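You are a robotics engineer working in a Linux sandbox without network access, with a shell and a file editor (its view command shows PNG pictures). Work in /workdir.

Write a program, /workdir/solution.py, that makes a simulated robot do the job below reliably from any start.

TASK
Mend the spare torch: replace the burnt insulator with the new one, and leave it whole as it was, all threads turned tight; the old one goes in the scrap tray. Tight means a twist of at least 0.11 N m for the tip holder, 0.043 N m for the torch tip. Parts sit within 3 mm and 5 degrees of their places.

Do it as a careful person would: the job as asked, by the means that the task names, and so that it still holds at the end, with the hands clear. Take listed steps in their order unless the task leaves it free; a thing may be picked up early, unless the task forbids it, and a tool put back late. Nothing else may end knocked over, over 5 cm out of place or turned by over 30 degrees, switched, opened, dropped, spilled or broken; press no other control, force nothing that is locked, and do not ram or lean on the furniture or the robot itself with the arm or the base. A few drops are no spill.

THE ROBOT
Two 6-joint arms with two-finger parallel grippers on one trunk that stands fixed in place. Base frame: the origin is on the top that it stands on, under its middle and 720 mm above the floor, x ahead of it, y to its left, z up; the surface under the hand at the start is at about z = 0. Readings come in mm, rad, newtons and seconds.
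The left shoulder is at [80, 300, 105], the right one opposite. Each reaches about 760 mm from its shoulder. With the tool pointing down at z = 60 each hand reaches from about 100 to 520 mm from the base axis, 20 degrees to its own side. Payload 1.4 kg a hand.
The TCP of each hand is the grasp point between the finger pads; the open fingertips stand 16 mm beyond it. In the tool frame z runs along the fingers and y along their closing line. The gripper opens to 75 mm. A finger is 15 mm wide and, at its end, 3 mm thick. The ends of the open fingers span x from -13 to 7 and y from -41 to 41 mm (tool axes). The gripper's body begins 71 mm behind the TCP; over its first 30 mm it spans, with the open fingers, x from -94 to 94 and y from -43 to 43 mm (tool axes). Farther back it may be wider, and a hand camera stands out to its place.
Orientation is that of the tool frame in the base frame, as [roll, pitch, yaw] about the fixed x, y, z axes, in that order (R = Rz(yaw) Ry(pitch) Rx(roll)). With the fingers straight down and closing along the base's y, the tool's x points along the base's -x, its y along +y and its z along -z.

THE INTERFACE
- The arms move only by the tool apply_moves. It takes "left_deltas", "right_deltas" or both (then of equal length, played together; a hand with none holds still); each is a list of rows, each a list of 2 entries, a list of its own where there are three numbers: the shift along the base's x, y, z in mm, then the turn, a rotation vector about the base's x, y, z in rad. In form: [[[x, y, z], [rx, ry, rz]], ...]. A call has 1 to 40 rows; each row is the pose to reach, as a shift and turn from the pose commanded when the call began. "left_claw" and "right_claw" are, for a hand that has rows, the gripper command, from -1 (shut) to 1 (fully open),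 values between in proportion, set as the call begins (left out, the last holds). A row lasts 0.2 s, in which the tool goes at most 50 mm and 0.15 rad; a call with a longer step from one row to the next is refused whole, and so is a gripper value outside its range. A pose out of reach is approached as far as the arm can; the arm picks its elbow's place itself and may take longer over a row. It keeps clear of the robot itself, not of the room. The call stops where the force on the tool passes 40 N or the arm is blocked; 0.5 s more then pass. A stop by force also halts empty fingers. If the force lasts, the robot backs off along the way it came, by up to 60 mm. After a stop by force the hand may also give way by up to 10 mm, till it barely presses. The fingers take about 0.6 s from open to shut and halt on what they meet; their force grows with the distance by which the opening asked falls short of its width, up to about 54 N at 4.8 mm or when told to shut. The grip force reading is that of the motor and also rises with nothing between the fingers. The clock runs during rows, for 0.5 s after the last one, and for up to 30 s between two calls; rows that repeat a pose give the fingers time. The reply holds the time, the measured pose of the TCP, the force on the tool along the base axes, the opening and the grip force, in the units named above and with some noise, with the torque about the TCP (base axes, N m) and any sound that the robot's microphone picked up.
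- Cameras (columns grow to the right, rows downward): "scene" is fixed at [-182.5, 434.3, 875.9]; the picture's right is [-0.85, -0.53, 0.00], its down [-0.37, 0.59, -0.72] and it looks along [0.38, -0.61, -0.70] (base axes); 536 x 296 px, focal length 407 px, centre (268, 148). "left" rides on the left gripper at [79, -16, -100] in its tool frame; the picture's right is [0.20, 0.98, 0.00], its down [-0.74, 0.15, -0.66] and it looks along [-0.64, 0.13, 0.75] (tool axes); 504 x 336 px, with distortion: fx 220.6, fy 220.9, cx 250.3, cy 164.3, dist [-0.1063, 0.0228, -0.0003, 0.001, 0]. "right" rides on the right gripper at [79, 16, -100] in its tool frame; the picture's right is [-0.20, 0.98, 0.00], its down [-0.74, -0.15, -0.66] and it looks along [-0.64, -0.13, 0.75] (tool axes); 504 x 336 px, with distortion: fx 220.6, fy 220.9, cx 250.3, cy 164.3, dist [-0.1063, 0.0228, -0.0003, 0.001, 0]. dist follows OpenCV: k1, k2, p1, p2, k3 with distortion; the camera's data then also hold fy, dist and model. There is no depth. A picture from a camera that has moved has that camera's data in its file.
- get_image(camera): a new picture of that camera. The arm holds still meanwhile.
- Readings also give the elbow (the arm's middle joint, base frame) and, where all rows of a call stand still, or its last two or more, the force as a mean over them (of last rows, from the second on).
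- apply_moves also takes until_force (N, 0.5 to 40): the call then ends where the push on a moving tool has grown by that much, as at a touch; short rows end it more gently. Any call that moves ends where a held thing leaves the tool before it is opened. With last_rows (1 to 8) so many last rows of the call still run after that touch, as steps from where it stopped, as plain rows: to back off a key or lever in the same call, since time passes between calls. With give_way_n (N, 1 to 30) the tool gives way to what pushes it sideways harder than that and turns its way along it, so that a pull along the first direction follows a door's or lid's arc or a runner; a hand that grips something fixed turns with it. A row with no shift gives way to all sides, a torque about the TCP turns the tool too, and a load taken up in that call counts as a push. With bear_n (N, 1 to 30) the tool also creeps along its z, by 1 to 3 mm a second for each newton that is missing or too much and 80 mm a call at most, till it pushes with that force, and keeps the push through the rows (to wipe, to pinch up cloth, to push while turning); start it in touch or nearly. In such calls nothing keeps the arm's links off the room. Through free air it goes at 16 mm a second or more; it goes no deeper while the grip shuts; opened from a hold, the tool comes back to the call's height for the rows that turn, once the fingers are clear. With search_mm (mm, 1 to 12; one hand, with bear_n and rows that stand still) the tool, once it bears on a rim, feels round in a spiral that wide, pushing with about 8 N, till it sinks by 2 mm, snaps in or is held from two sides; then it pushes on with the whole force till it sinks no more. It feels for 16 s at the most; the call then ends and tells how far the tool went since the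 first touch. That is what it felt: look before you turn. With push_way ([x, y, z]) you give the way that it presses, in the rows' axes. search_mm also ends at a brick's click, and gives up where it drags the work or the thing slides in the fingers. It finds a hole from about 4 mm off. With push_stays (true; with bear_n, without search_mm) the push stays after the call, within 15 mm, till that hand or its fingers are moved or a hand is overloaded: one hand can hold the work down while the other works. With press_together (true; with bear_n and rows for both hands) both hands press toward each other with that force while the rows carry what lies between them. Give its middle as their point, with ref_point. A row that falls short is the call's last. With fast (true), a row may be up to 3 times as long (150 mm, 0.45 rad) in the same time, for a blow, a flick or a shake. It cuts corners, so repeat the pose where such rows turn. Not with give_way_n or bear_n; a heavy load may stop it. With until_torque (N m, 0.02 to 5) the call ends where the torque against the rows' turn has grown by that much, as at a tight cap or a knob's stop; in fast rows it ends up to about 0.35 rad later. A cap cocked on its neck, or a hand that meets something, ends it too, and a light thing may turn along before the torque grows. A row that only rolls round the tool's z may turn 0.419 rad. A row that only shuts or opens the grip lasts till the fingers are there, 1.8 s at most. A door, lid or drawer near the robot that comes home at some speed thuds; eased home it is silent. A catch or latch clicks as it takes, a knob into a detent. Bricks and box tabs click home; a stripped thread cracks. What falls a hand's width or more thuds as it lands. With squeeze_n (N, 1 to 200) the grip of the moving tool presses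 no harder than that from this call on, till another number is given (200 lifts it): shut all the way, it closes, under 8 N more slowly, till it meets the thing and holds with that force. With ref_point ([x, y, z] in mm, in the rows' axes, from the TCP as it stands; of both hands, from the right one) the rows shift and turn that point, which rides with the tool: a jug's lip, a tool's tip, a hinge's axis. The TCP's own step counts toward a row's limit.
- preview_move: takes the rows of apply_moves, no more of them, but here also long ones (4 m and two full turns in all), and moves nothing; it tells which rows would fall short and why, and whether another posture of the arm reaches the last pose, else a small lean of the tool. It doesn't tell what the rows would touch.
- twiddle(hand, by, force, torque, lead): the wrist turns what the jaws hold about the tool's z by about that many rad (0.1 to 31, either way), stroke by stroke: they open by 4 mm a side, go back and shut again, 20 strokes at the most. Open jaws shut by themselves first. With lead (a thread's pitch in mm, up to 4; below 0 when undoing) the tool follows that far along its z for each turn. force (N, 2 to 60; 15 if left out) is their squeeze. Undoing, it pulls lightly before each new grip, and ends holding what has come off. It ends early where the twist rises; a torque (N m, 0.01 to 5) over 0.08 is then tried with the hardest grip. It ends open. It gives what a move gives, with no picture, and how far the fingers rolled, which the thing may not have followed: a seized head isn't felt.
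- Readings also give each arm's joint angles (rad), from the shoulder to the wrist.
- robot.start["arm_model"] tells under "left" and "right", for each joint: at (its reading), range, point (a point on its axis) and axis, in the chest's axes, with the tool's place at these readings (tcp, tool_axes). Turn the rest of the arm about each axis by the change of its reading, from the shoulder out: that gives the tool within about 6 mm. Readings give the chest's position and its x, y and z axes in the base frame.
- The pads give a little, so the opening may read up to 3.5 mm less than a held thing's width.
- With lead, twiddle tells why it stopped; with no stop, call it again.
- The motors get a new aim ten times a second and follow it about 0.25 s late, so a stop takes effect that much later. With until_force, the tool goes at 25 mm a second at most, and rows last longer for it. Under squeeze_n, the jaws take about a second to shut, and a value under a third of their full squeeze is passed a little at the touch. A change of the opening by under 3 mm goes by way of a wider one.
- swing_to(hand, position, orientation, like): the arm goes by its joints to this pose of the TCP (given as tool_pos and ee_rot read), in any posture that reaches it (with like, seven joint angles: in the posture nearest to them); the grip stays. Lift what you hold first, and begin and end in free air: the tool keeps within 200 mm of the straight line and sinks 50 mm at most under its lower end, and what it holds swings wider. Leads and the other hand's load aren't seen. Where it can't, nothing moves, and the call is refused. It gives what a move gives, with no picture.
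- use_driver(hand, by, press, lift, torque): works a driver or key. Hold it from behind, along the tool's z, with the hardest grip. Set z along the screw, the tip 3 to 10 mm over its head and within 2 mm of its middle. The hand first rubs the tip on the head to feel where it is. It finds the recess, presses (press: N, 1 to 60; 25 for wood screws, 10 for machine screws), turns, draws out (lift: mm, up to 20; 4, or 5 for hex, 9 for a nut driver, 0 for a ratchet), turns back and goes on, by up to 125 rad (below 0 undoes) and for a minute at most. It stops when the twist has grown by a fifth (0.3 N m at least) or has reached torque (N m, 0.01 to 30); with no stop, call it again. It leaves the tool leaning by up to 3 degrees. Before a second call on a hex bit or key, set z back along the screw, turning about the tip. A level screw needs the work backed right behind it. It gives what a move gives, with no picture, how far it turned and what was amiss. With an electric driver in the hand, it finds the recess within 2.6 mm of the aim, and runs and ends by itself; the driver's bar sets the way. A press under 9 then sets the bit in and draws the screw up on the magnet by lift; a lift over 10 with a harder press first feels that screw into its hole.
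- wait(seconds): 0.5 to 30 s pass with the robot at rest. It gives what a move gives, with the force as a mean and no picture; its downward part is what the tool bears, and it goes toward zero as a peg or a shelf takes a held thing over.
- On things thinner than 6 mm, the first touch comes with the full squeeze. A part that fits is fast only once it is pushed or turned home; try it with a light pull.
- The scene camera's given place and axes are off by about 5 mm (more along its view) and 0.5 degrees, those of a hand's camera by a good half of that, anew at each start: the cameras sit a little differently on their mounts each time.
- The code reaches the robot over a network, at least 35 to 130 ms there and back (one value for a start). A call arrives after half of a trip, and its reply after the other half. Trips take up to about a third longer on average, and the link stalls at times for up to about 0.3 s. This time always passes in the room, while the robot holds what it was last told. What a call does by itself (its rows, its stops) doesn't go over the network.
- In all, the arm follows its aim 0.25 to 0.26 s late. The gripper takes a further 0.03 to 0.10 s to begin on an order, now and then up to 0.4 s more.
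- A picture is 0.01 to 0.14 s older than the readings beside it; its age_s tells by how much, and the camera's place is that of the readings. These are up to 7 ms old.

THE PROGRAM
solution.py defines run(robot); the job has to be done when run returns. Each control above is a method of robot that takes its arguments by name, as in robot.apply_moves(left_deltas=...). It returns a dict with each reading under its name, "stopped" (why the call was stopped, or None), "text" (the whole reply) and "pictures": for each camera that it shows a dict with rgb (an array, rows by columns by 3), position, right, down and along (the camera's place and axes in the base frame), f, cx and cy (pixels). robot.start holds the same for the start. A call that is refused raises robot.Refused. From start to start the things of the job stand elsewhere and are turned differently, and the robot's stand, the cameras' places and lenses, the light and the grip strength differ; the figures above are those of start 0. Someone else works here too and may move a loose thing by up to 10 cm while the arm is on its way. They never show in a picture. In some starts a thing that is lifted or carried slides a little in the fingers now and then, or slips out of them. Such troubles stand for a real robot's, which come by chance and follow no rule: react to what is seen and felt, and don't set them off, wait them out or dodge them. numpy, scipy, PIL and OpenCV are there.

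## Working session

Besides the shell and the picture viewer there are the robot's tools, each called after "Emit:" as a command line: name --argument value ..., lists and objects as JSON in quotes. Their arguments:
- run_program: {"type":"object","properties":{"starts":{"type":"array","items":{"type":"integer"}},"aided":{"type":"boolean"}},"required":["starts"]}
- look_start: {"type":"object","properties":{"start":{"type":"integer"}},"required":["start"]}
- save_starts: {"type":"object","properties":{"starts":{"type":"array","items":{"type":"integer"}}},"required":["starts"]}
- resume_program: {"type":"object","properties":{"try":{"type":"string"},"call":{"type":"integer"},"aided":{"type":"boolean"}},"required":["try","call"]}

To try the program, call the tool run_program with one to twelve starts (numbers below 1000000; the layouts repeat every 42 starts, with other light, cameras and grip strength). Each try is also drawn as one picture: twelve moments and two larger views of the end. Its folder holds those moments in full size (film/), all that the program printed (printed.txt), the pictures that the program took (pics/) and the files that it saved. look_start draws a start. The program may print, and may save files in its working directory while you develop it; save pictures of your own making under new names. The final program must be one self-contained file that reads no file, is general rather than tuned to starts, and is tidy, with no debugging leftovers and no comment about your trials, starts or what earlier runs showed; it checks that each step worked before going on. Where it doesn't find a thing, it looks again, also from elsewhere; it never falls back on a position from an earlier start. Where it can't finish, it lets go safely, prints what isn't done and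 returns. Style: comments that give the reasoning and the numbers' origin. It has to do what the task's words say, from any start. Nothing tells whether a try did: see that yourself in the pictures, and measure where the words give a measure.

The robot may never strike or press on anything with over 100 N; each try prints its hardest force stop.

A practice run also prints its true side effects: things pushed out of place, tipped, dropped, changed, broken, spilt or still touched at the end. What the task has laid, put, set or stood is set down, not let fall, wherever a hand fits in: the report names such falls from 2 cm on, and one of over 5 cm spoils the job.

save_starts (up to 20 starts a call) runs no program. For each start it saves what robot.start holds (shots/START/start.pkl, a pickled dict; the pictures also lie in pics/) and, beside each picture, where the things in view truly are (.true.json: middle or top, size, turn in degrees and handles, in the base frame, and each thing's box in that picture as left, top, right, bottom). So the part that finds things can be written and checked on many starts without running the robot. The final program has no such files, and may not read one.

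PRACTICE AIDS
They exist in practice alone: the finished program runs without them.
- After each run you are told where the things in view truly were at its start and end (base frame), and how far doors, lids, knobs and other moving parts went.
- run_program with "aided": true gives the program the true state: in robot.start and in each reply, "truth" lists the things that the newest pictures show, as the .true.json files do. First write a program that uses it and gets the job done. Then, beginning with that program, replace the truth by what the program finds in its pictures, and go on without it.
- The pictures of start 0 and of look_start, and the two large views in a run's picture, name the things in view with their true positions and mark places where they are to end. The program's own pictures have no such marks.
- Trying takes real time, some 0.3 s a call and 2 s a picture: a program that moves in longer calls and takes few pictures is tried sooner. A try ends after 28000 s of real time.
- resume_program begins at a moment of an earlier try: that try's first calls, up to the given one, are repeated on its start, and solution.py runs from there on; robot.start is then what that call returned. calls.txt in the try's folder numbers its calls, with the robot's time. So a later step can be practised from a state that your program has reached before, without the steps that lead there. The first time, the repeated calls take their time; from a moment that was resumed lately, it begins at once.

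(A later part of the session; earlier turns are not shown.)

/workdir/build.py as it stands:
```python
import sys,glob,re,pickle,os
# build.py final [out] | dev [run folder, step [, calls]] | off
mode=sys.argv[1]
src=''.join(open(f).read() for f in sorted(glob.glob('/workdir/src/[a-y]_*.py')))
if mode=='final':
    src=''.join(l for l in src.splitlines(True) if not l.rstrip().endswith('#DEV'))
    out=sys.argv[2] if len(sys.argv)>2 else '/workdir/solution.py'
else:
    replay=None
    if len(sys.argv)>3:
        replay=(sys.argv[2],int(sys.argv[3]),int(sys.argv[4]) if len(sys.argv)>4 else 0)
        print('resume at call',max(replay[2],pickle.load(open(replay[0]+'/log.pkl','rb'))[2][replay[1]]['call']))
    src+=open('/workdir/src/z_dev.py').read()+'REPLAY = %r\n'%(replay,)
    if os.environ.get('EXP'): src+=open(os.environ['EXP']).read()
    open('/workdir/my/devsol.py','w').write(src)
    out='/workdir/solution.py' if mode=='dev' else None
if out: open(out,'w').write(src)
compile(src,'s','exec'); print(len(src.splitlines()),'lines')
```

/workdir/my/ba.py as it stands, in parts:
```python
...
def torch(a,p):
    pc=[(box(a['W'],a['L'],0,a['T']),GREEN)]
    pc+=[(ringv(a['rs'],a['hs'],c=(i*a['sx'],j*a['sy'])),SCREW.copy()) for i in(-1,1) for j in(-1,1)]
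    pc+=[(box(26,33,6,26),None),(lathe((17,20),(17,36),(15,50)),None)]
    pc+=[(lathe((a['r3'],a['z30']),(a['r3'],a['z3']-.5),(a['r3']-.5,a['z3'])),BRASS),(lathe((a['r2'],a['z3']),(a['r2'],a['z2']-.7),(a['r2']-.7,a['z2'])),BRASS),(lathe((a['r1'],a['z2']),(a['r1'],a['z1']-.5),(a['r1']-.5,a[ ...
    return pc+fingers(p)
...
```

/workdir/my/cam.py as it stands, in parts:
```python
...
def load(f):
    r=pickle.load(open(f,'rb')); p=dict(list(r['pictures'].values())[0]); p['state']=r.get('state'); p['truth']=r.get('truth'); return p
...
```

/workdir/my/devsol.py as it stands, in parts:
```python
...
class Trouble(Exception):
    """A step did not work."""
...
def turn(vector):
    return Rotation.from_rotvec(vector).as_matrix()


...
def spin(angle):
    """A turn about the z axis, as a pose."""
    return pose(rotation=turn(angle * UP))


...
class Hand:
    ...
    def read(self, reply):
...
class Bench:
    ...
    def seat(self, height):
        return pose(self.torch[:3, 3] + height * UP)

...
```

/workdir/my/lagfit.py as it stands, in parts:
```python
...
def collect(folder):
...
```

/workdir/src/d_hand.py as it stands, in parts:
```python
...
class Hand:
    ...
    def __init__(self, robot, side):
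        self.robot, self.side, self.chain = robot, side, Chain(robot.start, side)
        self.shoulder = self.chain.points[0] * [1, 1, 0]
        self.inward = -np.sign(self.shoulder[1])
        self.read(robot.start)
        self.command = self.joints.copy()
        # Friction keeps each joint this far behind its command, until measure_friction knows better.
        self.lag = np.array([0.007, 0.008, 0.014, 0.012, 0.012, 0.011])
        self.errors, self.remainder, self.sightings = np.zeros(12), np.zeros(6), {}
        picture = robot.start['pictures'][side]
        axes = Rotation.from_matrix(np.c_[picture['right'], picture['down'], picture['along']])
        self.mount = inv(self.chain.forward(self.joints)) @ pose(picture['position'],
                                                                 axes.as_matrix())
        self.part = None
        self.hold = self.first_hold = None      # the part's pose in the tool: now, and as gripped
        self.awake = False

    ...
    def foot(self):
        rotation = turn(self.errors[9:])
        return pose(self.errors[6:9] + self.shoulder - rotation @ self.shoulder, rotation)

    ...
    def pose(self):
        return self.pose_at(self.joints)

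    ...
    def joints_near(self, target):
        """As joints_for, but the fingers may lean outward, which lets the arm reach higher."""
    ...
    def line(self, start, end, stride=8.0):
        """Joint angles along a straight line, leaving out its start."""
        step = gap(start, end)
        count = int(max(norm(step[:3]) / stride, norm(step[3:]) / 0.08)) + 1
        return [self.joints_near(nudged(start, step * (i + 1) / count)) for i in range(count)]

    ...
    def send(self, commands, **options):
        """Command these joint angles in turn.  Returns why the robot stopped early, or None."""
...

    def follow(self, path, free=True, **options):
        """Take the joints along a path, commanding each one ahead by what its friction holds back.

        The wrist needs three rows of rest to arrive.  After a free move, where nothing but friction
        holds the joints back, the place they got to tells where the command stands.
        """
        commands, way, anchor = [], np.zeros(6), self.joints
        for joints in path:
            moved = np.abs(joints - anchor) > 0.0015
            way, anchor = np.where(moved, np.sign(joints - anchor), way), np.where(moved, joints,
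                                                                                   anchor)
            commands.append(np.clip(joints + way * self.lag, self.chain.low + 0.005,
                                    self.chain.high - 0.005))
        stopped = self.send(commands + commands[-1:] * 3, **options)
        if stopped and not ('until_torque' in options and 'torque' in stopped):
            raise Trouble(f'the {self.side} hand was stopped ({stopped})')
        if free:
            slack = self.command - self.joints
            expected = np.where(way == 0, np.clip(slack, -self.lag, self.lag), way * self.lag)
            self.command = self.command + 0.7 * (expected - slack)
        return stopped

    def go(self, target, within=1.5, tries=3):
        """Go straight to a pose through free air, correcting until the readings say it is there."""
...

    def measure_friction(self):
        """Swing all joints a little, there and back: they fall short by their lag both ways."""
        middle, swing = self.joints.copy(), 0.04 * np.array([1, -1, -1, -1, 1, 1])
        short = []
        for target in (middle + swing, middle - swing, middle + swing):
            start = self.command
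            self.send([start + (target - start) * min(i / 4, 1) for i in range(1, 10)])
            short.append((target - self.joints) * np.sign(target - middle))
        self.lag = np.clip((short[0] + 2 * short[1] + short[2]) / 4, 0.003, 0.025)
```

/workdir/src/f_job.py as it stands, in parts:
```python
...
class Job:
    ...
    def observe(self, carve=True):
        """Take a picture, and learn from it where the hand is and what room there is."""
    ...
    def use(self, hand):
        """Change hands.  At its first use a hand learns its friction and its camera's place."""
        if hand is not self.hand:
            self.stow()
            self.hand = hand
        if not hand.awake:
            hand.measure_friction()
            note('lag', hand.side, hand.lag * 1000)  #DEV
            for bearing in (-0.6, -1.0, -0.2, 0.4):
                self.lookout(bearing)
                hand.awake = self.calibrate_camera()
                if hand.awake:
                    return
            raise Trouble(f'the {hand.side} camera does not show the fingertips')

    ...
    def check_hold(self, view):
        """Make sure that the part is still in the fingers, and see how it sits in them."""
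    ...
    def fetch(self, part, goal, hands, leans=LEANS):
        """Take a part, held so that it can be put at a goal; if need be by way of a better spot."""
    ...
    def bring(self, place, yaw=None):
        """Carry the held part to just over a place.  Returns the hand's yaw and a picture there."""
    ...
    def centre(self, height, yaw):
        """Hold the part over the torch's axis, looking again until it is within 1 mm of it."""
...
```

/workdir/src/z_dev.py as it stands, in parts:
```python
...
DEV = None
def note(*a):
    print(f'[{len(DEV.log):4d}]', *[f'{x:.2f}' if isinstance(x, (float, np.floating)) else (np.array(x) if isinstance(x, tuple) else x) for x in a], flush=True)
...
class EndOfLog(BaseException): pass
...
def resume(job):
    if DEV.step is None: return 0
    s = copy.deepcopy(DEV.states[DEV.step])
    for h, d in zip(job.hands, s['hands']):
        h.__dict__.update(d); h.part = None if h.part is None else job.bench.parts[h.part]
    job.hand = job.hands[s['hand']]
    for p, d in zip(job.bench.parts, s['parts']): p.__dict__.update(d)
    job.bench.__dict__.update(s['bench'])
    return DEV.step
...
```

```bash
cd /workdir/my; python - <<'E'
from lagfit import *
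for f,side in (('runs/021_start5',0),('runs/020_start0',0),('runs/020_start9',1)):
    seq=collect(f)[side]
    print(f)
    for s in seq[:22]:
        print(s['i'],'n',s['n'],'q',s['q'][1:4].round(2),'dcmd',np.round((s['cmd']-s['prev'])*1000).astype(int),'dq',np.round((s['q']-s['q0'])*1000).astype(int),'slack',np.round((s['cmd']-s['q'])*1000).astype(int))
E
```

```text
runs/021_start5
2 n 9 q [-0.43  1.88  1.49] dcmd [  16 -881  608   81   27  -22] dq [  13 -870  594   68   20  -11] slack [  3 -11  13  13   6 -11]
3 n 8 q [-0.44  1.88  1.49] dcmd [-636   -3  -14  -11  -28   10] dq [-621  -14    3    2   -5    9] slack [-13   0  -4   0 -16 -10]
4 n 9 q [-0.47  1.86  1.47] dcmd [ 47 -36 -36 -39  51  48] dq [ 29 -24 -23 -25  23  36] slack [  5 -12 -17 -14  12   3]
5 n 9 q [-0.4   1.91  1.52] dcmd [-79  81  80  80 -78 -79] dq [-65  65  49  52 -55 -66] slack [ -9   4  14  14 -11 -10]
6 n 9 q [-0.47  1.86  1.47] dcmd [ 79 -81 -80 -80  78  79] dq [ 63 -72 -45 -53  54  61] slack [  7  -4 -21 -12  13   8]
7 n 5 q [-0.43  1.88  1.49] dcmd [-48  57  52  53 -51 -56] dq [-30  46  17  26 -20 -38] slack [-11   7  14  15 -19 -11]
9 n 4 q [-0.43  1.88  1.49] dcmd [ -2 -14 -34 -13  -2  -1] dq [-6 -1 -1  0 -5 -1] slack [ -7  -6 -19   2 -15 -10]
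10 n 2 q [-0.43  1.88  1.49] dcmd [0 0 0 0 0 0] dq [-1 -1  0 -1  0  0] slack [ -6  -5 -19   3 -15 -10]
11 n 4 q [-0.43  1.88  1.5 ] dcmd [123  -2  16  14  28   8] dq [119   0   0   4   6   3] slack [-3 -7 -3 13  7 -5]
13 n 8 q [-0.43  1.88  1.49] dcmd [542  -2   1 -28 -27  -9] dq [543  -5  -3  -5 -12 -11] slack [ -4  -4   0 -11  -7  -3]
15 n 11 q [-0.52  1.94  1.49] dcmd [ 217  -92   84   -7   95 -732] dq [ 206  -85   67   -5   75 -724] slack [  8 -11  17 -13  13 -11]
17 n 7 q [-0.43  1.88  1.5 ] dcmd [341 102 -98  37 -87 753] dq [342  86 -69  17 -64 729] slack [  7   4 -12   7  -9  13]
19 n 7 q [-0.48  1.92  1.5 ] dcmd [582 -60  77 -34 -59 641] dq [583 -44  43  -7 -52 646] slack [  6 -11  22 -20 -15   8]
21 n 8 q [-0.39  1.85  1.49] dcmd [ -59  107 -106    0   79 -669] dq [ -52   86  -65  -10   51 -657] slack [ -1   9 -19 -10  12  -5]
23 n 2 q [-0.39  1.85  1.48] dcmd [0 0 0 0 0 0] dq [ 1  2 -1  0  4 -2] slack [ -2   8 -18  -9   8  -3]
24 n 20 q [0.16 1.47 1.41] dcmd [-139  559 -386  -68  -10   -7] dq [-134  549 -380  -72    2   -3] slack [ -8  18 -25  -6  -4  -8]
26 n 15 q [0.17 1.82 1.07] dcmd [  -2    6  383 -352  -15   -3] dq [  -1    6  344 -343   -5    1] slack [ -9  17  14 -15 -14 -12]
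27 n 4 q [0.17 1.82 1.07] dcmd [-1  1  4 -5 13 -3] dq [-7  6  2 -4  2 -4] slack [ -3  13  16 -16  -3 -10]
28 n 4 q [0.17 1.82 1.06] dcmd [ 19 -14   2  -2   0   8] dq [ 8 -2  4 -5  0  0] slack [  8   1  14 -14  -3  -2]
30 n 5 q [0.17 1.82 1.06] dcmd [0 0 0 0 0 0] dq [ 2  1 -2  1 -4  0] slack [  6   0  16 -15   1  -2]
31 n 1 q [0.17 1.82 1.06] dcmd [ -5   7 -18  14  -3  -1] dq [0 0 0 0 0 0] slack [ 1  7 -2 -1 -2 -2]
32 n 23 q [0.19 1.44 1.44] dcmd [ -12    9 -403  397    0  -12] dq [  -9   15 -377  378    0   -8] slack [ -2   1 -28  18  -2  -6]
runs/020_start0
2 n 9 q [-0.44  1.88  1.5 ] dcmd [  11 -876  606   77   22   17] dq [   2 -875  593   70   10    2] slack [ 9 -1 13  7 12 15]
3 n 8 q [-0.42  1.89  1.49] dcmd [-622   19  -14  -27  -11    7] dq [-606   15    6   -9   12   30] slack [ -7   3  -6 -12 -11  -9]
4 n 9 q [-0.46  1.86  1.47] dcmd [ 49 -46 -33 -29  52  37] dq [ 40 -32 -25 -25  34  21] slack [  2 -10 -15 -16   7   8]
5 n 9 q [-0.39  1.91  1.52] dcmd [-81  80  80  80 -81 -80] dq [-72  65  49  56 -64 -61] slack [ -7   5  16   9 -10 -12]
6 n 9 q [-0.45  1.86  1.46] dcmd [ 81 -80 -80 -80  81  80] dq [ 68 -64 -48 -57  62  58] slack [  6 -11 -15 -14   9  11]
7 n 5 q [-0.43  1.88  1.49] dcmd [-51  40  49  55 -61 -77] dq [-31  21  17  29 -38 -49] slack [-14   7  16  12 -13 -17]
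9 n 4 q [-0.43  1.88  1.49] dcmd [ -4   1 -15 -11  -4  24] dq [-9  7  0  0 -4  5] slack [-10   2   0   1 -13   2]
10 n 2 q [-0.43  1.88  1.49] dcmd [0 0 0 0 0 0] dq [0 0 0 0 0 0] slack [-10   2   0   1 -13   2]
11 n 4 q [-0.44  1.88  1.49] dcmd [107 -19   0   0  -1 -10] dq [ 96  -9  -1  -2  -5 -10] slack [ 2 -8  1  3 -9  3]
13 n 8 q [-0.42  1.87  1.5 ] dcmd [552  17   1  12  20  12] dq [536  14  -7   6   1  -5] slack [18 -5  8 10 10 19]
15 n 11 q [-0.53  1.95  1.49] dcmd [ 225 -110   78  -29   58 -753] dq [ 238 -109   75  -10   56 -724] slack [ 5 -6 11 -9 12 -9]
17 n 7 q [-0.33  1.83  1.5 ] dcmd [ 317  212 -152   30  -55  742] dq [ 314  199 -122   18  -34  716] slack [  8   7 -20   3  -9  17]
19 n 6 q [-0.39  1.87  1.49] dcmd [471 -70  71 -27 -96 538] dq [477 -54  45 -15 -98 542] slack [ 2 -8  7 -9 -7 13]
21 n 8 q [-0.31  1.81  1.5 ] dcmd [ -62   92  -92   31   73 -679] dq [ -51   73  -65   10   60 -650] slack [ -9  10 -21  11   7 -16]
23 n 2 q [-0.31  1.81  1.5 ] dcmd [0 0 0 0 0 0] dq [ -6   0   0   1  -3 -12] slack [ -4  11 -21  11   9  -3]
24 n 16 q [-0.09  1.74  1.46] dcmd [-320  217  -64  -68   18   88] dq [-319  221  -70  -45   17   71] slack [ -5   7 -15 -13  10  14]
26 n 15 q [-0.1  2.1  1.1] dcmd [  14    2  388 -353  -22    9] dq [   9   -3  361 -352   -1   16] slack [  0  12  12 -13 -11   7]
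28 n 5 q [-0.09  2.1   1.1 ] dcmd [0 0 0 0 0 0] dq [-1  1  3 -1 -3  2] slack [  2  11  10 -12  -8   5]
29 n 1 q [-0.09  2.1   1.1 ] dcmd [ -5  -8 -12  11   7  -7] dq [-1  1 -1  0  0 -1] slack [-2  2 -2 -1 -1 -1]
30 n 23 q [-0.09  1.72  1.48] dcmd [ -12    9 -400  395   -1  -17] dq [ -10    5 -381  380    1   -8] slack [ -4   7 -21  14  -3  -9]
32 n 25 q [0.04 2.03 1.06] dcmd [-575  126  343 -448    9  106] dq [-579  129  308 -420   15   91] slack [  1   4  15 -14  -8   6]
34 n 21 q [0.08 2.14 0.9 ] dcmd [  11   56  129 -189   25   10] dq [   6   44  114 -160    8    8] slack [  6  15  30 -42   9   8]
runs/020_start9
0 n 9 q [-0.44  1.9   1.48] dcmd [  15 -872  565  121   25  -25] dq [  10 -874  573  100   12  -14] slack [  5   2  -8  21  12 -11]
1 n 8 q [-0.43  1.88  1.49] dcmd [-628   23  -43    6  -11   17] dq [-616   14  -21    9   11   12] slack [ -7  11 -30  18 -10  -6]
26 n 9 q [-0.46  1.84  1.47] dcmd [ 48 -46 -26 -53  51  51] dq [ 31 -28 -36 -24  29  32] slack [ 10  -7 -20 -10  12  13]
27 n 9 q [-0.39  1.9   1.52] dcmd [-80  79  80  81 -81 -80] dq [-66  64  50  48 -56 -63] slack [ -4   7  10  23 -12  -3]
28 n 9 q [-0.46  1.84  1.47] dcmd [ 80 -79 -80 -81  81  80] dq [ 63 -64 -54 -43  57  59] slack [ 13  -8 -16 -15  12  17]
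29 n 5 q [-0.43  1.87  1.5 ] dcmd [-52  44  53  58 -63 -61] dq [-36  27  30  27 -42 -37] slack [-3  9  7 16 -9 -7]
31 n 4 q [-0.43  1.88  1.49] dcmd [117 -18   7 -40  12  -3] dq [100  -4  10 -15   1  -9] slack [14 -5  4 -9  2 -1]
33 n 8 q [-0.43  1.88  1.5 ] dcmd [551  10 -15  39   0  22] dq [568   2  -2  19  -6  20] slack [-3  3 -9 11  8  1]
35 n 11 q [-0.51  1.93  1.48] dcmd [ 198 -100   81  -49   65 -778] dq [ 186  -84   57  -27   58 -771] slack [ 10 -14  15 -10  15  -6]
37 n 7 q [-0.44  1.88  1.5 ] dcmd [347 101 -86  48 -78 773] dq [352  79 -53  26 -52 761] slack [  4   9 -18  12 -11   6]
39 n 7 q [-0.48  1.93  1.5 ] dcmd [654 -53  80 -34 -64 737] dq [656 -40  51  -5 -62 739] slack [  3  -4  11 -17 -13   4]
41 n 8 q [-0.42  1.89  1.48] dcmd [ -69   66  -71  -16   81 -685] dq [ -59   58  -46  -22   59 -675] slack [ -7   4 -14 -11   8  -7]
43 n 2 q [-0.41  1.89  1.48] dcmd [0 0 0 0 0 0] dq [-2  4 -1  0 -1 -2] slack [ -5   0 -13 -11   9  -5]
44 n 22 q [0.29 1.33 1.46] dcmd [  19  719 -569  -11  -33  -28] dq [  21  707 -561  -20  -17  -22] slack [ -8  12 -21  -2  -7 -10]
46 n 4 q [0.29 1.31 1.49] dcmd [-32   8 -16  52  25  -5] dq [-34   1 -13  32   9  -8] slack [ -5  19 -24  18   9  -7]
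47 n 15 q [0.29 1.68 1.11] dcmd [  27   -4  396 -403  -27   23] dq [  18   -2  364 -379   -6   11] slack [  4  17   8  -6 -12   5]
48 n 4 q [0.29 1.68 1.13] dcmd [-17  -8   2  39  12 -23] dq [ -8   0   0  22   2 -13] slack [-6  9 10 11 -3 -5]
49 n 4 q [0.29 1.68 1.11] dcmd [ 19   0   2 -44 -12  24] dq [  9  -1   1 -19  -4   7] slack [  4  10  11 -14 -10  11]
51 n 5 q [0.29 1.68 1.11] dcmd [0 0 0 0 0 0] dq [-1  1 -1  0  1  3] slack [  5   9  12 -13 -12   7]
52 n 1 q [0.29 1.68 1.11] dcmd [ -7   0 -15  15  12  -6] dq [-1  0 -1  1  2  0] slack [-1  8 -2  1 -1  2]
53 n 23 q [0.31 1.28 1.5 ] dcmd [ -11   21 -415  405    2  -12] dq [  -7   16 -394  390    1   -3] slack [ -5  13 -23  16  -1  -7]
55 n 22 q [0.33 1.69 1.07] dcmd [-400   12  443 -458  -14   31] dq [-411   18  408 -434   -6   17] slack [ 6  7 12 -8 -9  7]
```

```bash
cd /workdir/my; cat > lag2.py <<'E'
from lagfit import *
import re
D=[]
for f,side in (('runs/021_start5',0),('runs/020_start0',0),('runs/020_start9',1),('runs/020_start9',0)):
    txt=open(f'/workdir/{f}/printed.txt').read()
    if f.startswith('runs/021'): txt=open('/workdir/runs/020_start5/printed.txt').read()+txt
    bad={int(m)-1 for m in re.findall(r'\[ *(\d+)\] +(?:lowered|turned|twisted|pressed)',txt)}
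    seq=collect(f)[side]; rows=[]
    for s in seq:
        P=np.vstack([s['prev'],s['path']]); way=np.zeros(6)
        for j in range(6):
            end=P[-1,j]; k=len(P)-1
            # extent of the last monotone run
            d=np.diff(P[:,j]); nz=np.flatnonzero(np.abs(d)>3e-4)
            if not len(nz): continue
            sg=np.sign(d[nz[-1]]); k=nz[-1]
            while k>0 and d[k-1]*sg>-3e-4: k-=1
            run=abs(end-P[k,j])
            if k==0: 
                if (s['q'][j]-s['q0'][j])*sg>0.003: way[j]=sg
            elif run>0.05: way[j]=sg
        free=s['i'] not in bad and not s['claw'] and s['n']>=4
        rows.append(dict(way=way*free,slack=(s['cmd']-s['q'])*1000,q=s['q'],move=np.abs(s['q']-s['q0']),i=s['i']))
    D.append(rows)
pickle.dump(D,open('lag.pkl','wb'))
for rows in D:
    W=np.array([r['way'] for r in rows]); S=np.array([r['slack'] for r in rows]); Q=np.array([r['q'] for r in rows]); M=np.array([r['move'] for r in rows])
    print(len(rows))
    for j in range(6):
        m=W[:,j]!=0
        if m.sum()<8: continue
        A=np.c_[np.ones(m.sum()),W[m,j]]; c=np.linalg.lstsq(A,S[m,j],rcond=None)[0]; r1=S[m,j]-A@c
        A=np.c_[np.ones(m.sum()),W[m,j],Q[m,1],W[m,j]*Q[m,1],W[m,j]*(M[m,j]<0.02)]; c2=np.linalg.lstsq(A,S[m,j],rcond=None)[0]; r2=S[m,j]-A@c2
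        print(' j',j+1,m.sum(),'off,lag',c.round(1),'sd',r1.std().round(1),'| with q2 (off, lag, off/q2, lag/q2, small)',c2.round(1),'sd',r2.std().round(1),'autocorr',np.corrcoef(r2[1:],r2[:-1])[0,1].round(2))
E
python lag2.py
```

```text
247
 j 1 113 off,lag [0.3 5.2] sd 2.7 | with q2 (off, lag, off/q2, lag/q2, small) [-0.1  5.6  3.8 -1.7 -0.3] sd 2.6 autocorr 0.21
 j 2 72 off,lag [-0.7 14. ] sd 4.7 | with q2 (off, lag, off/q2, lag/q2, small) [-1.5 14.2 -0.5 15.6 -1.2] sd 3.4 autocorr 0.03
 j 3 111 off,lag [-3.4 16.2] sd 4.2 | with q2 (off, lag, off/q2, lag/q2, small) [-2.9 16.7 -5.1 -1.4 -1. ] sd 3.9 autocorr 0.14
 j 4 126 off,lag [ 0.9 11.6] sd 3.2 | with q2 (off, lag, off/q2, lag/q2, small) [ 0.6 11.8  3.1 -2.2  0.1] sd 3.1 autocorr 0.19
 j 5 80 off,lag [-0.5  9.4] sd 5.9 | with q2 (off, lag, off/q2, lag/q2, small) [-0.8  9.7  4.2 -1.8 -0.3] sd 5.8 autocorr 0.26
 j 6 72 off,lag [-1.2  7. ] sd 4.7 | with q2 (off, lag, off/q2, lag/q2, small) [-1.6  8.   3.4  3.6 -1.8] sd 4.4 autocorr 0.09
102
 j 1 33 off,lag [-0.2  5. ] sd 4.2 | with q2 (off, lag, off/q2, lag/q2, small) [ 0.1  4.5  3.  -7.4 -2.4] sd 3.6 autocorr -0.19
 j 2 35 off,lag [-3.8 10. ] sd 5.3 | with q2 (off, lag, off/q2, lag/q2, small) [-4.6 13.3 -5.2 11.2 -2.1] sd 4.7 autocorr -0.06
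 j 3 39 off,lag [-2.1 15.3] sd 3.4 | with q2 (off, lag, off/q2, lag/q2, small) [-2.7 14.9 -3.5 -1.8  0.2] sd 3.3 autocorr 0.18
 j 4 47 off,lag [-0.7 12. ] sd 4.2 | with q2 (off, lag, off/q2, lag/q2, small) [-0.7 12.2  0.1  0.8 -0.4] sd 4.2 autocorr -0.17
 j 5 25 off,lag [-0.5  8.2] sd 4.0 | with q2 (off, lag, off/q2, lag/q2, small) [  0.8   2.1   2.9 -15.3   3.6] sd 2.7 autocorr -0.1
 j 6 42 off,lag [-1.  11.4] sd 7.5 | with q2 (off, lag, off/q2, lag/q2, small) [-2.7 14.6 -6.3  2.1 -7.6] sd 6.6 autocorr -0.06
205
 j 1 77 off,lag [0.1 5.2] sd 3.4 | with q2 (off, lag, off/q2, lag/q2, small) [ 0.5  5.5 -1.8 -0.3 -0.5] sd 3.4 autocorr 0.02
 j 2 44 off,lag [ 0.8 15.1] sd 6.2 | with q2 (off, lag, off/q2, lag/q2, small) [-0.  13.6 -2.6 14.3  0.1] sd 3.6 autocorr 0.19
 j 3 68 off,lag [-4.8 13.7] sd 7.0 | with q2 (off, lag, off/q2, lag/q2, small) [-5.4 14.5  3.1  1.3 -2.1] sd 6.8 autocorr 0.48
 j 4 112 off,lag [ 0.3 11.4] sd 4.1 | with q2 (off, lag, off/q2, lag/q2, small) [ 1.3 11.9 -3.2 -3.9  1.2] sd 3.8 autocorr 0.15
 j 5 64 off,lag [-0.4  9.3] sd 2.9 | with q2 (off, lag, off/q2, lag/q2, small) [-0.5  9.3 -0.5 -4.3  1.3] sd 2.8 autocorr -0.04
 j 6 57 off,lag [-1.   7.8] sd 4.0 | with q2 (off, lag, off/q2, lag/q2, small) [-0.3  8.5 -0.9  4.1 -2.4] sd 3.7 autocorr 0.25
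17
 j 1 14 off,lag [-1.4  5.8] sd 6.1 | with q2 (off, lag, off/q2, lag/q2, small) [-14.4  -4.5 -29.  -22.7  -1.1] sd 5.7 autocorr 0.25
 j 2 16 off,lag [-1.5  7.2] sd 5.7 | with q2 (off, lag, off/q2, lag/q2, small) [-11.5  47.3 -16.5  85.5  -6. ] sd 4.0 autocorr -0.05
 j 3 13 off,lag [-1.4 14.7] sd 4.6 | with q2 (off, lag, off/q2, lag/q2, small) [-15.4  29.4 -29.6  30.9 -11.6] sd 3.1 autocorr 0.17
 j 4 13 off,lag [-2.9 13.4] sd 3.2 | with q2 (off, lag, off/q2, lag/q2, small) [-6.  31.1 -5.5 39.8  1.3] sd 2.4 autocorr 0.03
 j 5 14 off,lag [-2.4  9.4] sd 3.5 | with q2 (off, lag, off/q2, lag/q2, small) [-6.3 14.9 -9.1 10.9 -2.7] sd 3.2 autocorr 0.36
 j 6 15 off,lag [-1.2  7.7] sd 7.4 | with q2 (off, lag, off/q2, lag/q2, small) [-21.9 -25.6 -48.  -69.6   7.2] sd 6.0 autocorr -0.46
```

```bash
cd /workdir; python - <<'E'
s=open('src/d_hand.py').read()
old=s[s.index("        # Friction keeps each joint this far behind"):s.index("        self.errors, self.remainder")]
s=s.replace(old,"        self.friction = np.ones(6)      # as a multiple of the usual\n")
old=s[s.index("    def follow("):s.index("    def go(")]
new='''    def lag(self, joints):
        """How far friction keeps each joint behind its command; the shoulder's grows with its load."""
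        shoulder = max(0.014 + 0.015 * joints[1], 0.007)
        return self.friction * [0.0052, shoulder, 0.0155, 0.0117, 0.0095, 0.008]

    def follow(self, path, free=True, **options):
        """Take the joints along a path, commanding each one ahead by what its friction holds back.

        The wrist needs three rows of rest to arrive.  After a free move, where nothing but friction
        holds the joints back, the place they got to tells a little about it and about their sag.
        """
        commands, way, anchor = [], np.zeros(6), self.joints
        for joints in path:
            moved = np.abs(joints - anchor) > 0.0015
            way, anchor = np.where(moved, np.sign(joints - anchor), way), np.where(moved, joints,
                                                                                   anchor)
            commands.append(np.clip(joints + way * self.lag(joints), self.chain.low + 0.005,
                                    self.chain.high - 0.005))
        stopped = self.send(commands + commands[-1:] * 3, **options)
        if stopped and not ('until_torque' in options and 'torque' in stopped):
            raise Trouble(f'the {self.side} hand was stopped ({stopped})')
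        if free:
            short = np.clip(path[-1] - self.joints, -0.01, 0.01) * np.abs(way)
            self.command = self.command - 0.15 * short
            self.friction += 0.05 * way * short / self.lag(self.joints)
        return stopped

'''
s=s.replace(old,new)
old=s[s.index("    def measure_friction("):]
s=s.replace(old,"\n")
open('src/d_hand.py','w').write(s)
s=open('src/f_job.py').read()
s=s.replace("""            hand.measure_friction()
            note('lag', hand.side, hand.lag * 1000)  #DEV
""","").replace("At its first use a hand learns its friction and its camera's place.","At its first use a hand learns its camera's place.")
open('src/f_job.py','w').write(s)
s=open('src/z_dev.py').read()
s=s.replace("h.__dict__.update(d);","h.__dict__.update(d); h.__dict__.pop('lag', 0);")
open('src/z_dev.py','w').write(s)
E
tail -8 src/d_hand.py
cat > exp/e5.py <<'E'

def fit_ring(self, part):
    self.fetch(part, self.bench.seat(part.seat), self.hands)
    hand = self.hand; T = self.bench.torch[:3, 3]
    yaw, _ = self.bring(self.bench.seat(part.seat))
    self.centre(104, yaw)
    self.centre(95, yaw)
    def tool(off, z, tilt=(0, 0)):
        return pose(T + [*off, z], turn([*tilt, 0])) @ spin(yaw) @ inv(hand.hold)
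    def precess(off, th, depth=6):
        ph = np.arange(1, 25) * 2 * np.pi / 12
        amp = th * np.minimum(1, np.minimum(np.arange(1, 25), np.arange(23, -1, -1)) / 3)
        return [tool(off, 91 - depth, a * np.array([np.cos(p), np.sin(p)])) for p, a in zip(ph, amp)]
    def spiral(off, r, depth=6):
        ph = np.arange(1, 31) * 2 * np.pi / 8
        amp = r * np.minimum(np.arange(1, 31) / 12, np.arange(29, -1, -1) / 18)
        return [tool(off + a * np.array([np.cos(p), np.sin(p)]), 91 - depth) for p, a in zip(ph, amp)]
    for name, fn, par in [('precess', precess, 0.1), ('spiral', spiral, 4), ('precess', precess, 0.17)]:
      for k in range(8):
        off = (1.5 if k < 4 else 2.5) * np.array([np.cos(k * np.pi / 2 + 0.7 * (k > 3)), np.sin(k * np.pi / 2 + 0.7 * (k > 3))])
        hand.go(tool(off, 95), tries=1)
        start = self.foot() - T
        path = hand.line(hand.pose, tool(off, 86), 2.5) + [hand.joints_near(p) for p in fn(off, par)]
        hand.follow(path + hand.line(tool(off, 85), tool(off, 81), 2.5), free=False)
        note('TRY', name, par, off, start, '->', self.foot() - T, hand.reply[hand.side + '_contact_force'], hand.reply[hand.side + '_moment'])
        hand.go(tool((0, 0), 95), tries=1)
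        if k % 4 == 3: self.check_hold(self.observe())
    raise EndOfLog('done')
Job.fit_ring = fit_ring
E
EXP=exp/e5.py python build.py dev runs/021_start5 6
```

```text
    def open_to(self, opening):
        self.send([self.command] * 2, **{f'{self.side}_claw': 2 * opening / FULLY_OPEN - 1})

    def shut(self, squeeze):
        self.send([self.command] * 5, squeeze_n=squeeze, **{f'{self.side}_claw': -1})


resume at call 229
1505 lines
```

Emit:
resume_program --try "runs/021_start5" --call 229 --aided true

```text
start 5: the program ran to its end; ended at 735 s after 93 calls; force stops 0; side effects: tn diffuser is still touched; picture: runs/023_start5/film.png
truly, at the start (base frame, mm): new insulator middle [125.0, -48.0, 6.0], turned 66.0 degrees; torch nozzle middle [215.0, -55.0, 94.0], turned -90.0 degrees; scrap tray top [195.0, 105.0, 4.0], turned -56.0 degrees; scrap tray middle [195.0, 105.0, 14.0], turned -56.0 degrees; leaflet middle [483.0, 3.0, 133.0], turned -75.0 degrees
truly, at the end (base frame, mm): new insulator middle [215.0, -55.0, 68.0], turned 47.0 degrees; gas diffuser middle [215.0, -56.0, 107.0], turned -87.0 degrees; tip holder middle [307.0, -136.0, 11.0], turned -156.0 degrees; torch tip middle [307.0, -136.0, 31.0], turned -156.0 degrees; torch nozzle middle [323.0, -278.0, 44.0], turned -143.0 degrees; burnt insulator middle [198.0, 108.0, 10.0], turned -81.0 degrees; scrap tray top [195.0, 105.0, 4.0], turned -56.0 degrees; scrap tray middle [195.0, 105.0, 14.0], turned -56.0 degrees; leaflet middle [483.0, 3.0, 133.0], turned -75.0 degrees
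14  1.3  95.62] -> [ 1.39  1.22 80.23] [0.3, 0.9, 1.0] [-0.07, 0.01, -0.01]
      go [-1.3 -1.2 14.8] -> [-0.3 -0.  -2.1 -0.1  0.2 -0.1]
      go [-1.8 -0.  -2.1] -> [ 0.5 -1.  -0.8 -0.2 -0.  -0. ]
[ 304] TRY precess 0.17 [-1.5  0. ] [-1.97  1.08 95.82] -> [ 1.27  0.78 78.56] [0.6, -0.9, 0.1] [-0.04, -0.02, -0.01]
      go [-1.1 -0.6 16.5] -> [ 0.5 -0.1 -0.8 -0.1 -0.  -0.1]
      go [ 0.5 -1.6 -0.8] -> [-0.3  0.7  0.6 -0.   0.  -0.1]
[ 307] TRY precess 0.17 [-0.  -1.5] [ 0.33 -2.16 94.44] -> [ 1.46  0.83 78.08] [0.2, -0.3, 0.7] [-0.05, -0.05, -0.01]
      go [-1.4 -0.6 16.9] -> [-0.7 -0.1 -0.1 -0.2  0.2 -0.1]
         truth new insulator [215.0, -55.0, 68.0]; gas diffuser [214.0, -56.0, 106.0] tilt 1; tip holder [307.0, -136.0, 11.0]; torch tip [307.0, -136.0, 31.0]; torch nozzle [323.0, -278.0, 44.0]; burnt insulator [198.0, 108.0, 10.0]; scrap tray [195.0, 105.0, 14.0]
[ 309]   seen [-0.66  0.15 -0.15  0.04  0.04  0.02] 1.00 341 at [ -0.55  -0.67 115.18]
[ 309]   held gas diffuser [-0.05 -0.69 -0.13] 0.59 87 | slid [ 3.08 15.22 -4.86] 0.48 112 opening 20.00
      go [1.9 1.4 0. ] -> [ 0.5  1.2  0.5 -0.1 -0.   0.1]
[ 311] TRY precess 0.17 [1.91 1.61] [ 1.41  0.44 94.47] -> [ 1.55  1.26 79.36] [-0.9, 0.1, 0.9] [-0.06, 0.01, -0.04]
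      go [-1.7 -1.3 15.6] -> [ 0.3 -0.7 -1.4 -0.3  0.1 -0. ]
      go [-1.3  1.2 -1.4] -> [-0.4 -0.7 -0.  -0.1  0.2 -0.2]
[ 314] TRY precess 0.17 [-1.61  1.91] [-1.15  2.63 95.04] -> [ 0.59  1.4  79.44] [0.2, 0.0, 1.5] [-0.06, -0.02, -0.02]
      go [-0.4 -1.4 15.6] -> [-0.4  0.7 -1.1 -0.   0.3  0.1]
      go [-2.3 -0.9 -1.1] -> [ 0.2 -0.5  0.4 -0.1  0.1 -0.1]
[ 317] TRY precess 0.17 [-1.91 -1.61] [-2.11 -1.04 94.64] -> [ 0.86  0.99 79.4 ] [0.3, 0.1, 0.8] [-0.04, -0.01, -0.03]
      go [-0.7 -0.7 15.6] -> [-0.6  0.2  0.4 -0.   0.1 -0. ]
      go [ 1.  -1.7  0.4] -> [ 0.1  0.4 -0.1  0.2 -0.  -0.2]
[ 320] TRY precess 0.17 [ 1.61 -1.91] [ 1.53 -2.36 95.06] -> [ 1.41  0.9  79.42] [-0.5, 0.8, 0.9] [-0.07, -0.04, -0.02]
      go [-1.5 -0.7 15.6] -> [-0.5 -0.8 -0.8 -0.3 -0.   0.1]
         truth new insulator [215.0, -55.0, 68.0]; gas diffuser [215.0, -56.0, 107.0] tilt 1; tip holder [307.0, -136.0, 11.0]; torch tip [307.0, -136.0, 31.0]; torch nozzle [323.0, -278.0, 44.0]; burnt insulator [198.0, 108.0, 10.0]; scrap tray [195.0, 105.0, 14.0]
[ 322]   seen [ 0.48 -0.05  0.19 -0.02  0.08 -0.15] 1.00 339 at [  0.41  -0.19 116.18]
[ 322]   held gas diffuser [-0.17 -0.63 -0.25] 0.54 87 | slid [ 5.77 14.   -0.02] 0.38 118 opening 20.00
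done
```

```bash
cd /workdir; grep -E "TRY|held|seen|Trace|Error|off by" runs/023_start5/printed.txt | cut -c1-250; grep "  go " runs/023_start5/printed.txt | head -30
```

```text
[ 232]   seen no plate 0.00 0
[ 237]   seen no plate 0.00 0
[ 237]   off by [ 1.21 -0.62  0.3   0.16  0.03 -0.03]
[ 241]   seen no plate 0.00 0
[ 241]   held gas diffuser [-0.18 -0.54 -0.24] 0.71 89 | slid [-0.27 -0.62 -1.04] 0.69 88 opening 20.00
[ 243]   seen [ 1.09 -0.4   0.33 -0.02 -0.07 -0.24] 0.99 326 at [ -1.23  -0.32 132.61]
[ 243]   held gas diffuser [-0.39 -0.49  0.07] 0.42 90 | slid [  1.58   9.82 -16.21] 0.27 109 opening 20.00
[ 245]   seen [-0.34 -0.79 -0.03 -0.19  0.24  0.02] 0.99 335 at [ -0.44  -1.36 123.97]
[ 245]   held gas diffuser [-0.03 -0.76  0.3 ] 0.58 88 | slid [ 9.79 11.08 18.09] 0.26 112 opening 20.00
[ 245]   off by [-0.19  0.33  0.18  0.38 -0.7   0.01]
[ 247]   seen [ 0.12 -0.1   0.1  -0.07  0.04  0.01] 1.00 340 at [ -0.14  -0.87 115.9 ]
[ 247]   held gas diffuser [-0.23 -0.67  0.17] 0.52 88 | slid [ 4.2  15.49 -1.46] 0.41 115 opening 20.00
[ 247]   off by [-0.56 -0.29 -0.66 -0.47 -0.23 -0.02]
[ 248] TRY precess 0.10 [1.5 0. ] [ 0.48  0.46 95.67] -> [ 2.71 -0.87 88.48] [1.3, 0.8, 9.0] [0.0, 0.05, -0.02]
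[ 251] TRY precess 0.10 [0.  1.5] [ 0.31  0.79 95.21] -> [ 1.03  0.59 79.61] [-0.4, 0.0, 0.3] [-0.02, -0.01, -0.04]
[ 254] TRY precess 0.10 [-1.5  0. ] [-1.44  0.83 95.81] -> [-0.74 -1.23 88.35] [0.6, 0.1, 8.0] [0.01, -0.08, 0.0]
[ 257] TRY precess 0.10 [-0.  -1.5] [-0.25 -1.1  94.02] -> [ 1.31  0.09 79.28] [0.8, 0.9, 1.3] [-0.02, -0.02, -0.02]
[ 259]   seen [ 0.2   0.56  0.16  0.16 -0.04 -0.04] 1.00 340 at [ -0.16   0.28 114.12]
[ 259]   held gas diffuser [-0.11 -0.73  0.04] 0.58 88 | slid [ 3.91 14.8  -3.04] 0.52 113 opening 20.00
[ 261] TRY precess 0.10 [1.91 1.61] [ 2.24  1.46 94.16] -> [ 1.67  1.13 80.03] [-0.3, 0.1, 1.1] [-0.01, -0.02, -0.01]
[ 264] TRY precess 0.10 [-1.61  1.91] [-1.09  0.59 94.4 ] -> [ 0.93  1.13 79.4 ] [0.9, 0.1, -0.1] [-0.05, -0.03, -0.05]
[ 267] TRY precess 0.10 [-1.91 -1.61] [-1.18 -0.85 95.81] -> [-0.37 -1.07 88.37] [-0.2, 0.3, 8.5] [0.02, -0.03, 0.01]
[ 270] TRY precess 0.10 [ 1.61 -1.91] [ 2.03  0.14 94.24] -> [ 2.13 -1.24 88.6 ] [0.2, 0.4, 8.7] [0.05, 0.0, -0.03]
[ 272]   seen [ 0.94 -0.1  -0.13 -0.1  -0.2   0.01] 0.99 339 at [ -0.23   0.12 113.45]
[ 272]   held gas diffuser [-0.06 -0.73 -0.21] 0.62 87 | slid [ 3.15 15.29 -4.44] 0.46 112 opening 20.00
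[ 274] TRY spiral 4 [1.5 0. ] [ 0.86  0.66 93.59] -> [ 0.03 -0.11 88.42] [0.8, 2.0, 9.7] [0.03, -0.02, -0.01]
[ 277] TRY spiral 4 [0.  1.5] [ 1.56  2.61 95.82] -> [ 0.2  -0.31 88.57] [1.2, 1.3, 9.8] [0.04, -0.01, -0.01]
[ 280] TRY spiral 4 [-1.5  0. ] [-0.49 -0.54 94.77] -> [-2.14  0.2  88.49] [2.1, 0.2, 10.7] [0.01, -0.08, 0.01]
[ 282] TRY spiral 4 [-0.  -1.5] [-0.52 -1.78 94.57] -> [-1.86  0.07 88.62] [1.1, 2.1, 10.9] [0.0, -0.04, 0.06]
[ 284]   seen [-1.8   0.93  0.06  0.18  0.21  0.36] 0.99 341 at [ -2.16  -0.25 115.33]
[ 284]   held gas diffuser [-0.1  -0.75 -0.29] 0.55 87 | slid [ 4.57 11.11 -6.61] 0.41 113 opening 20.00
[ 286] TRY spiral 4 [1.91 1.61] [ 0.83  2.12 95.77] -> [ 0.49  1.64 78.76] [0.1, -0.1, 0.5] [0.0, 0.05, 0.01]
[ 289] TRY spiral 4 [-1.61  1.91] [-1.86  1.77 95.13] -> [-3.03  1.58 88.74] [1.0, 2.0, 11.0] [0.0, -0.05, 0.01]
[ 292] TRY spiral 4 [-1.91 -1.61] [-2.5  -0.42 93.74] -> [-2.68 -0.14 88.38] [2.1, 1.5, 10.9] [0.01, -0.06, -0.03]
[ 295] TRY spiral 4 [ 1.61 -1.91] [ 0.9  -1.41 93.87] -> [ 0.47 -1.4  88.39] [1.0, 1.5, 9.4] [0.09, 0.04, -0.02]
[ 297]   seen [ 1.18 -0.62 -0.2  -0.09 -0.16 -0.21] 1.00 341 at [  1.43  -0.65 113.93]
[ 297]   held gas diffuser [-0.16 -0.73 -0.26] 0.57 88 | slid [ 5.14 14.19 -0.92] 0.29 115 opening 20.00
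[ 298] TRY precess 0.17 [1.5 0. ] [ 2.    0.27 93.74] -> [ 1.79  0.77 79.86] [-1.0, -0.6, -0.2] [-0.07, 0.01, -0.01]
[ 301] TRY precess 0.17 [0.  1.5] [-0.14  1.3  95.62] -> [ 1.39  1.22 80.23] [0.3, 0.9, 1.0] [-0.07, 0.01, -0.01]
[ 304] TRY precess 0.17 [-1.5  0. ] [-1.97  1.08 95.82] -> [ 1.27  0.78 78.56] [0.6, -0.9, 0.1] [-0.04, -0.02, -0.01]
[ 307] TRY precess 0.17 [-0.  -1.5] [ 0.33 -2.16 94.44] -> [ 1.46  0.83 78.08] [0.2, -0.3, 0.7] [-0.05, -0.05, -0.01]
[ 309]   seen [-0.66  0.15 -0.15  0.04  0.04  0.02] 1.00 341 at [ -0.55  -0.67 115.18]
[ 309]   held gas diffuser [-0.05 -0.69 -0.13] 0.59 87 | slid [ 3.08 15.22 -4.86] 0.48 112 opening 20.00
[ 311] TRY precess 0.17 [1.91 1.61] [ 1.41  0.44 94.47] -> [ 1.55  1.26 79.36] [-0.9, 0.1, 0.9] [-0.06, 0.01, -0.04]
[ 314] TRY precess 0.17 [-1.61  1.91] [-1.15  2.63 95.04] -> [ 0.59  1.4  79.44] [0.2, 0.0, 1.5] [-0.06, -0.02, -0.02]
[ 317] TRY precess 0.17 [-1.91 -1.61] [-2.11 -1.04 94.64] -> [ 0.86  0.99 79.4 ] [0.3, 0.1, 0.8] [-0.04, -0.01, -0.03]
[ 320] TRY precess 0.17 [ 1.61 -1.91] [ 1.53 -2.36 95.06] -> [ 1.41  0.9  79.42] [-0.5, 0.8, 0.9] [-0.07, -0.04, -0.02]
[ 322]   seen [ 0.48 -0.05  0.19 -0.02  0.08 -0.15] 1.00 339 at [  0.41  -0.19 116.18]
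[ 322]   held gas diffuser [-0.17 -0.63 -0.25] 0.54 87 | slid [ 5.77 14.   -0.02] 0.38 118 opening 20.00
      go [ 2.8 -1.   0.4] -> [ 2.5 -1.2  0.1  0.1  0.1  0.1]
      go [  2.5  -1.2 -36.9] -> [ 1.5 -0.5  0.1  0.2  0.1 -0.1]
      go [ 1.5 -0.5  0.1] -> [ 1.5 -0.5  0.2 -0.  -0.1 -0.1]
      go [ 1.5 -0.5  0.2] -> [ 1.  -0.   0.3  0.2  0.  -0. ]
      go [ 0.6 -0.7 -8.2] -> [-0.5 -0.4  0.4 -0.3 -0.2  0. ]
      go [-0.2  0.3 -8.8] -> [-0.4 -0.3 -0.7 -0.4 -0.3 -0. ]
      go [-2.4  1.   6.5] -> [ 0.6  1.8 -0.4  0.6 -0.  -0.2]
      go [ 0.6  3.3 -0.4] -> [-0.3  0.6 -0.2  0.2 -0.  -0. ]
      go [-0.9 -0.7 15.4] -> [-1.8 -1.3 -0.5 -0.3  0.5 -0.1]
      go [-3.3 -1.3 -0.5] -> [-0.  -0.8 -0.8 -0.1  0.1 -0. ]
      go [1.  1.4 6.7] -> [ 1.4  0.8  1.2  0.3 -0.2  0.1]
      go [ 1.4 -0.7  1.2] -> [ 0.3 -0.4  1.   0.1  0.   0.2]
      go [-1.3  0.1 15.7] -> [-0.3 -0.9  1.3 -0.1  0.  -0. ]
      go [1.5 0.3 1.1] -> [-0.4  0.2  0.8 -0.2 -0.1 -0.1]
      go [-1.6 -1.1 15. ] -> [ 0.5  0.6 -0.1 -0.4  0.3 -0.1]
      go [-1.1  2.5 -0.1] -> [-0.5  1.3  0.6  0.1  0.1  0.3]
      go [-0.7 -1.2 15.6] -> [-0.9  0.6 -1.7 -0.1  0.4  0. ]
      go [-2.8 -1.  -1.7] -> [-0.6 -0.7 -0.8 -0.1  0.3 -0.1]
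      go [0.6 1.4 6.7] -> [-0.7 -0.6  1.2  0.3 -0.2 -0. ]
      go [ 0.9 -2.5  1.2] -> [-0.4 -2.1  0.8  0.1  0.  -0.1]
      go [-1.9  1.6  6.4] -> [ 0.5 -1.2  1.6  0.1 -0.  -0.1]
      go [ 1.2 -1.   1.7] -> [ 0.6 -0.6  1.4 -0.   0.   0.1]
      go [-0.1  0.3  6.6] -> [-0.   0.9 -0.2  0.2 -0.2  0.3]
      go [-0.   2.4 -0.2] -> [-1.5 -1.  -0.8 -0.3  0.1  0.1]
      go [-0.   0.3  6.4] -> [-1.1  0.4 -1.5  0.2 -0.   0.1]
      go [-2.6  0.4 -1.5] -> [-1.   0.5  0.2  0.1  0.1 -0.1]
      go [2.3 0.  6.5] -> [ 0.6  1.7  0.4  0.1  0.1 -0.1]
      go [1.9 0.2 6.4] -> [-0.2  0.3 -0.1 -0.1 -0.2  0.1]
      go [ 3.5  1.  -0.2] -> [ 1.  -0.5 -0.8 -0.1 -0.2 -0.1]
      go [-0.5 -1.6 16.2] -> [ 0.8  0.4 -0.8 -0.3 -0.   0.1]
```

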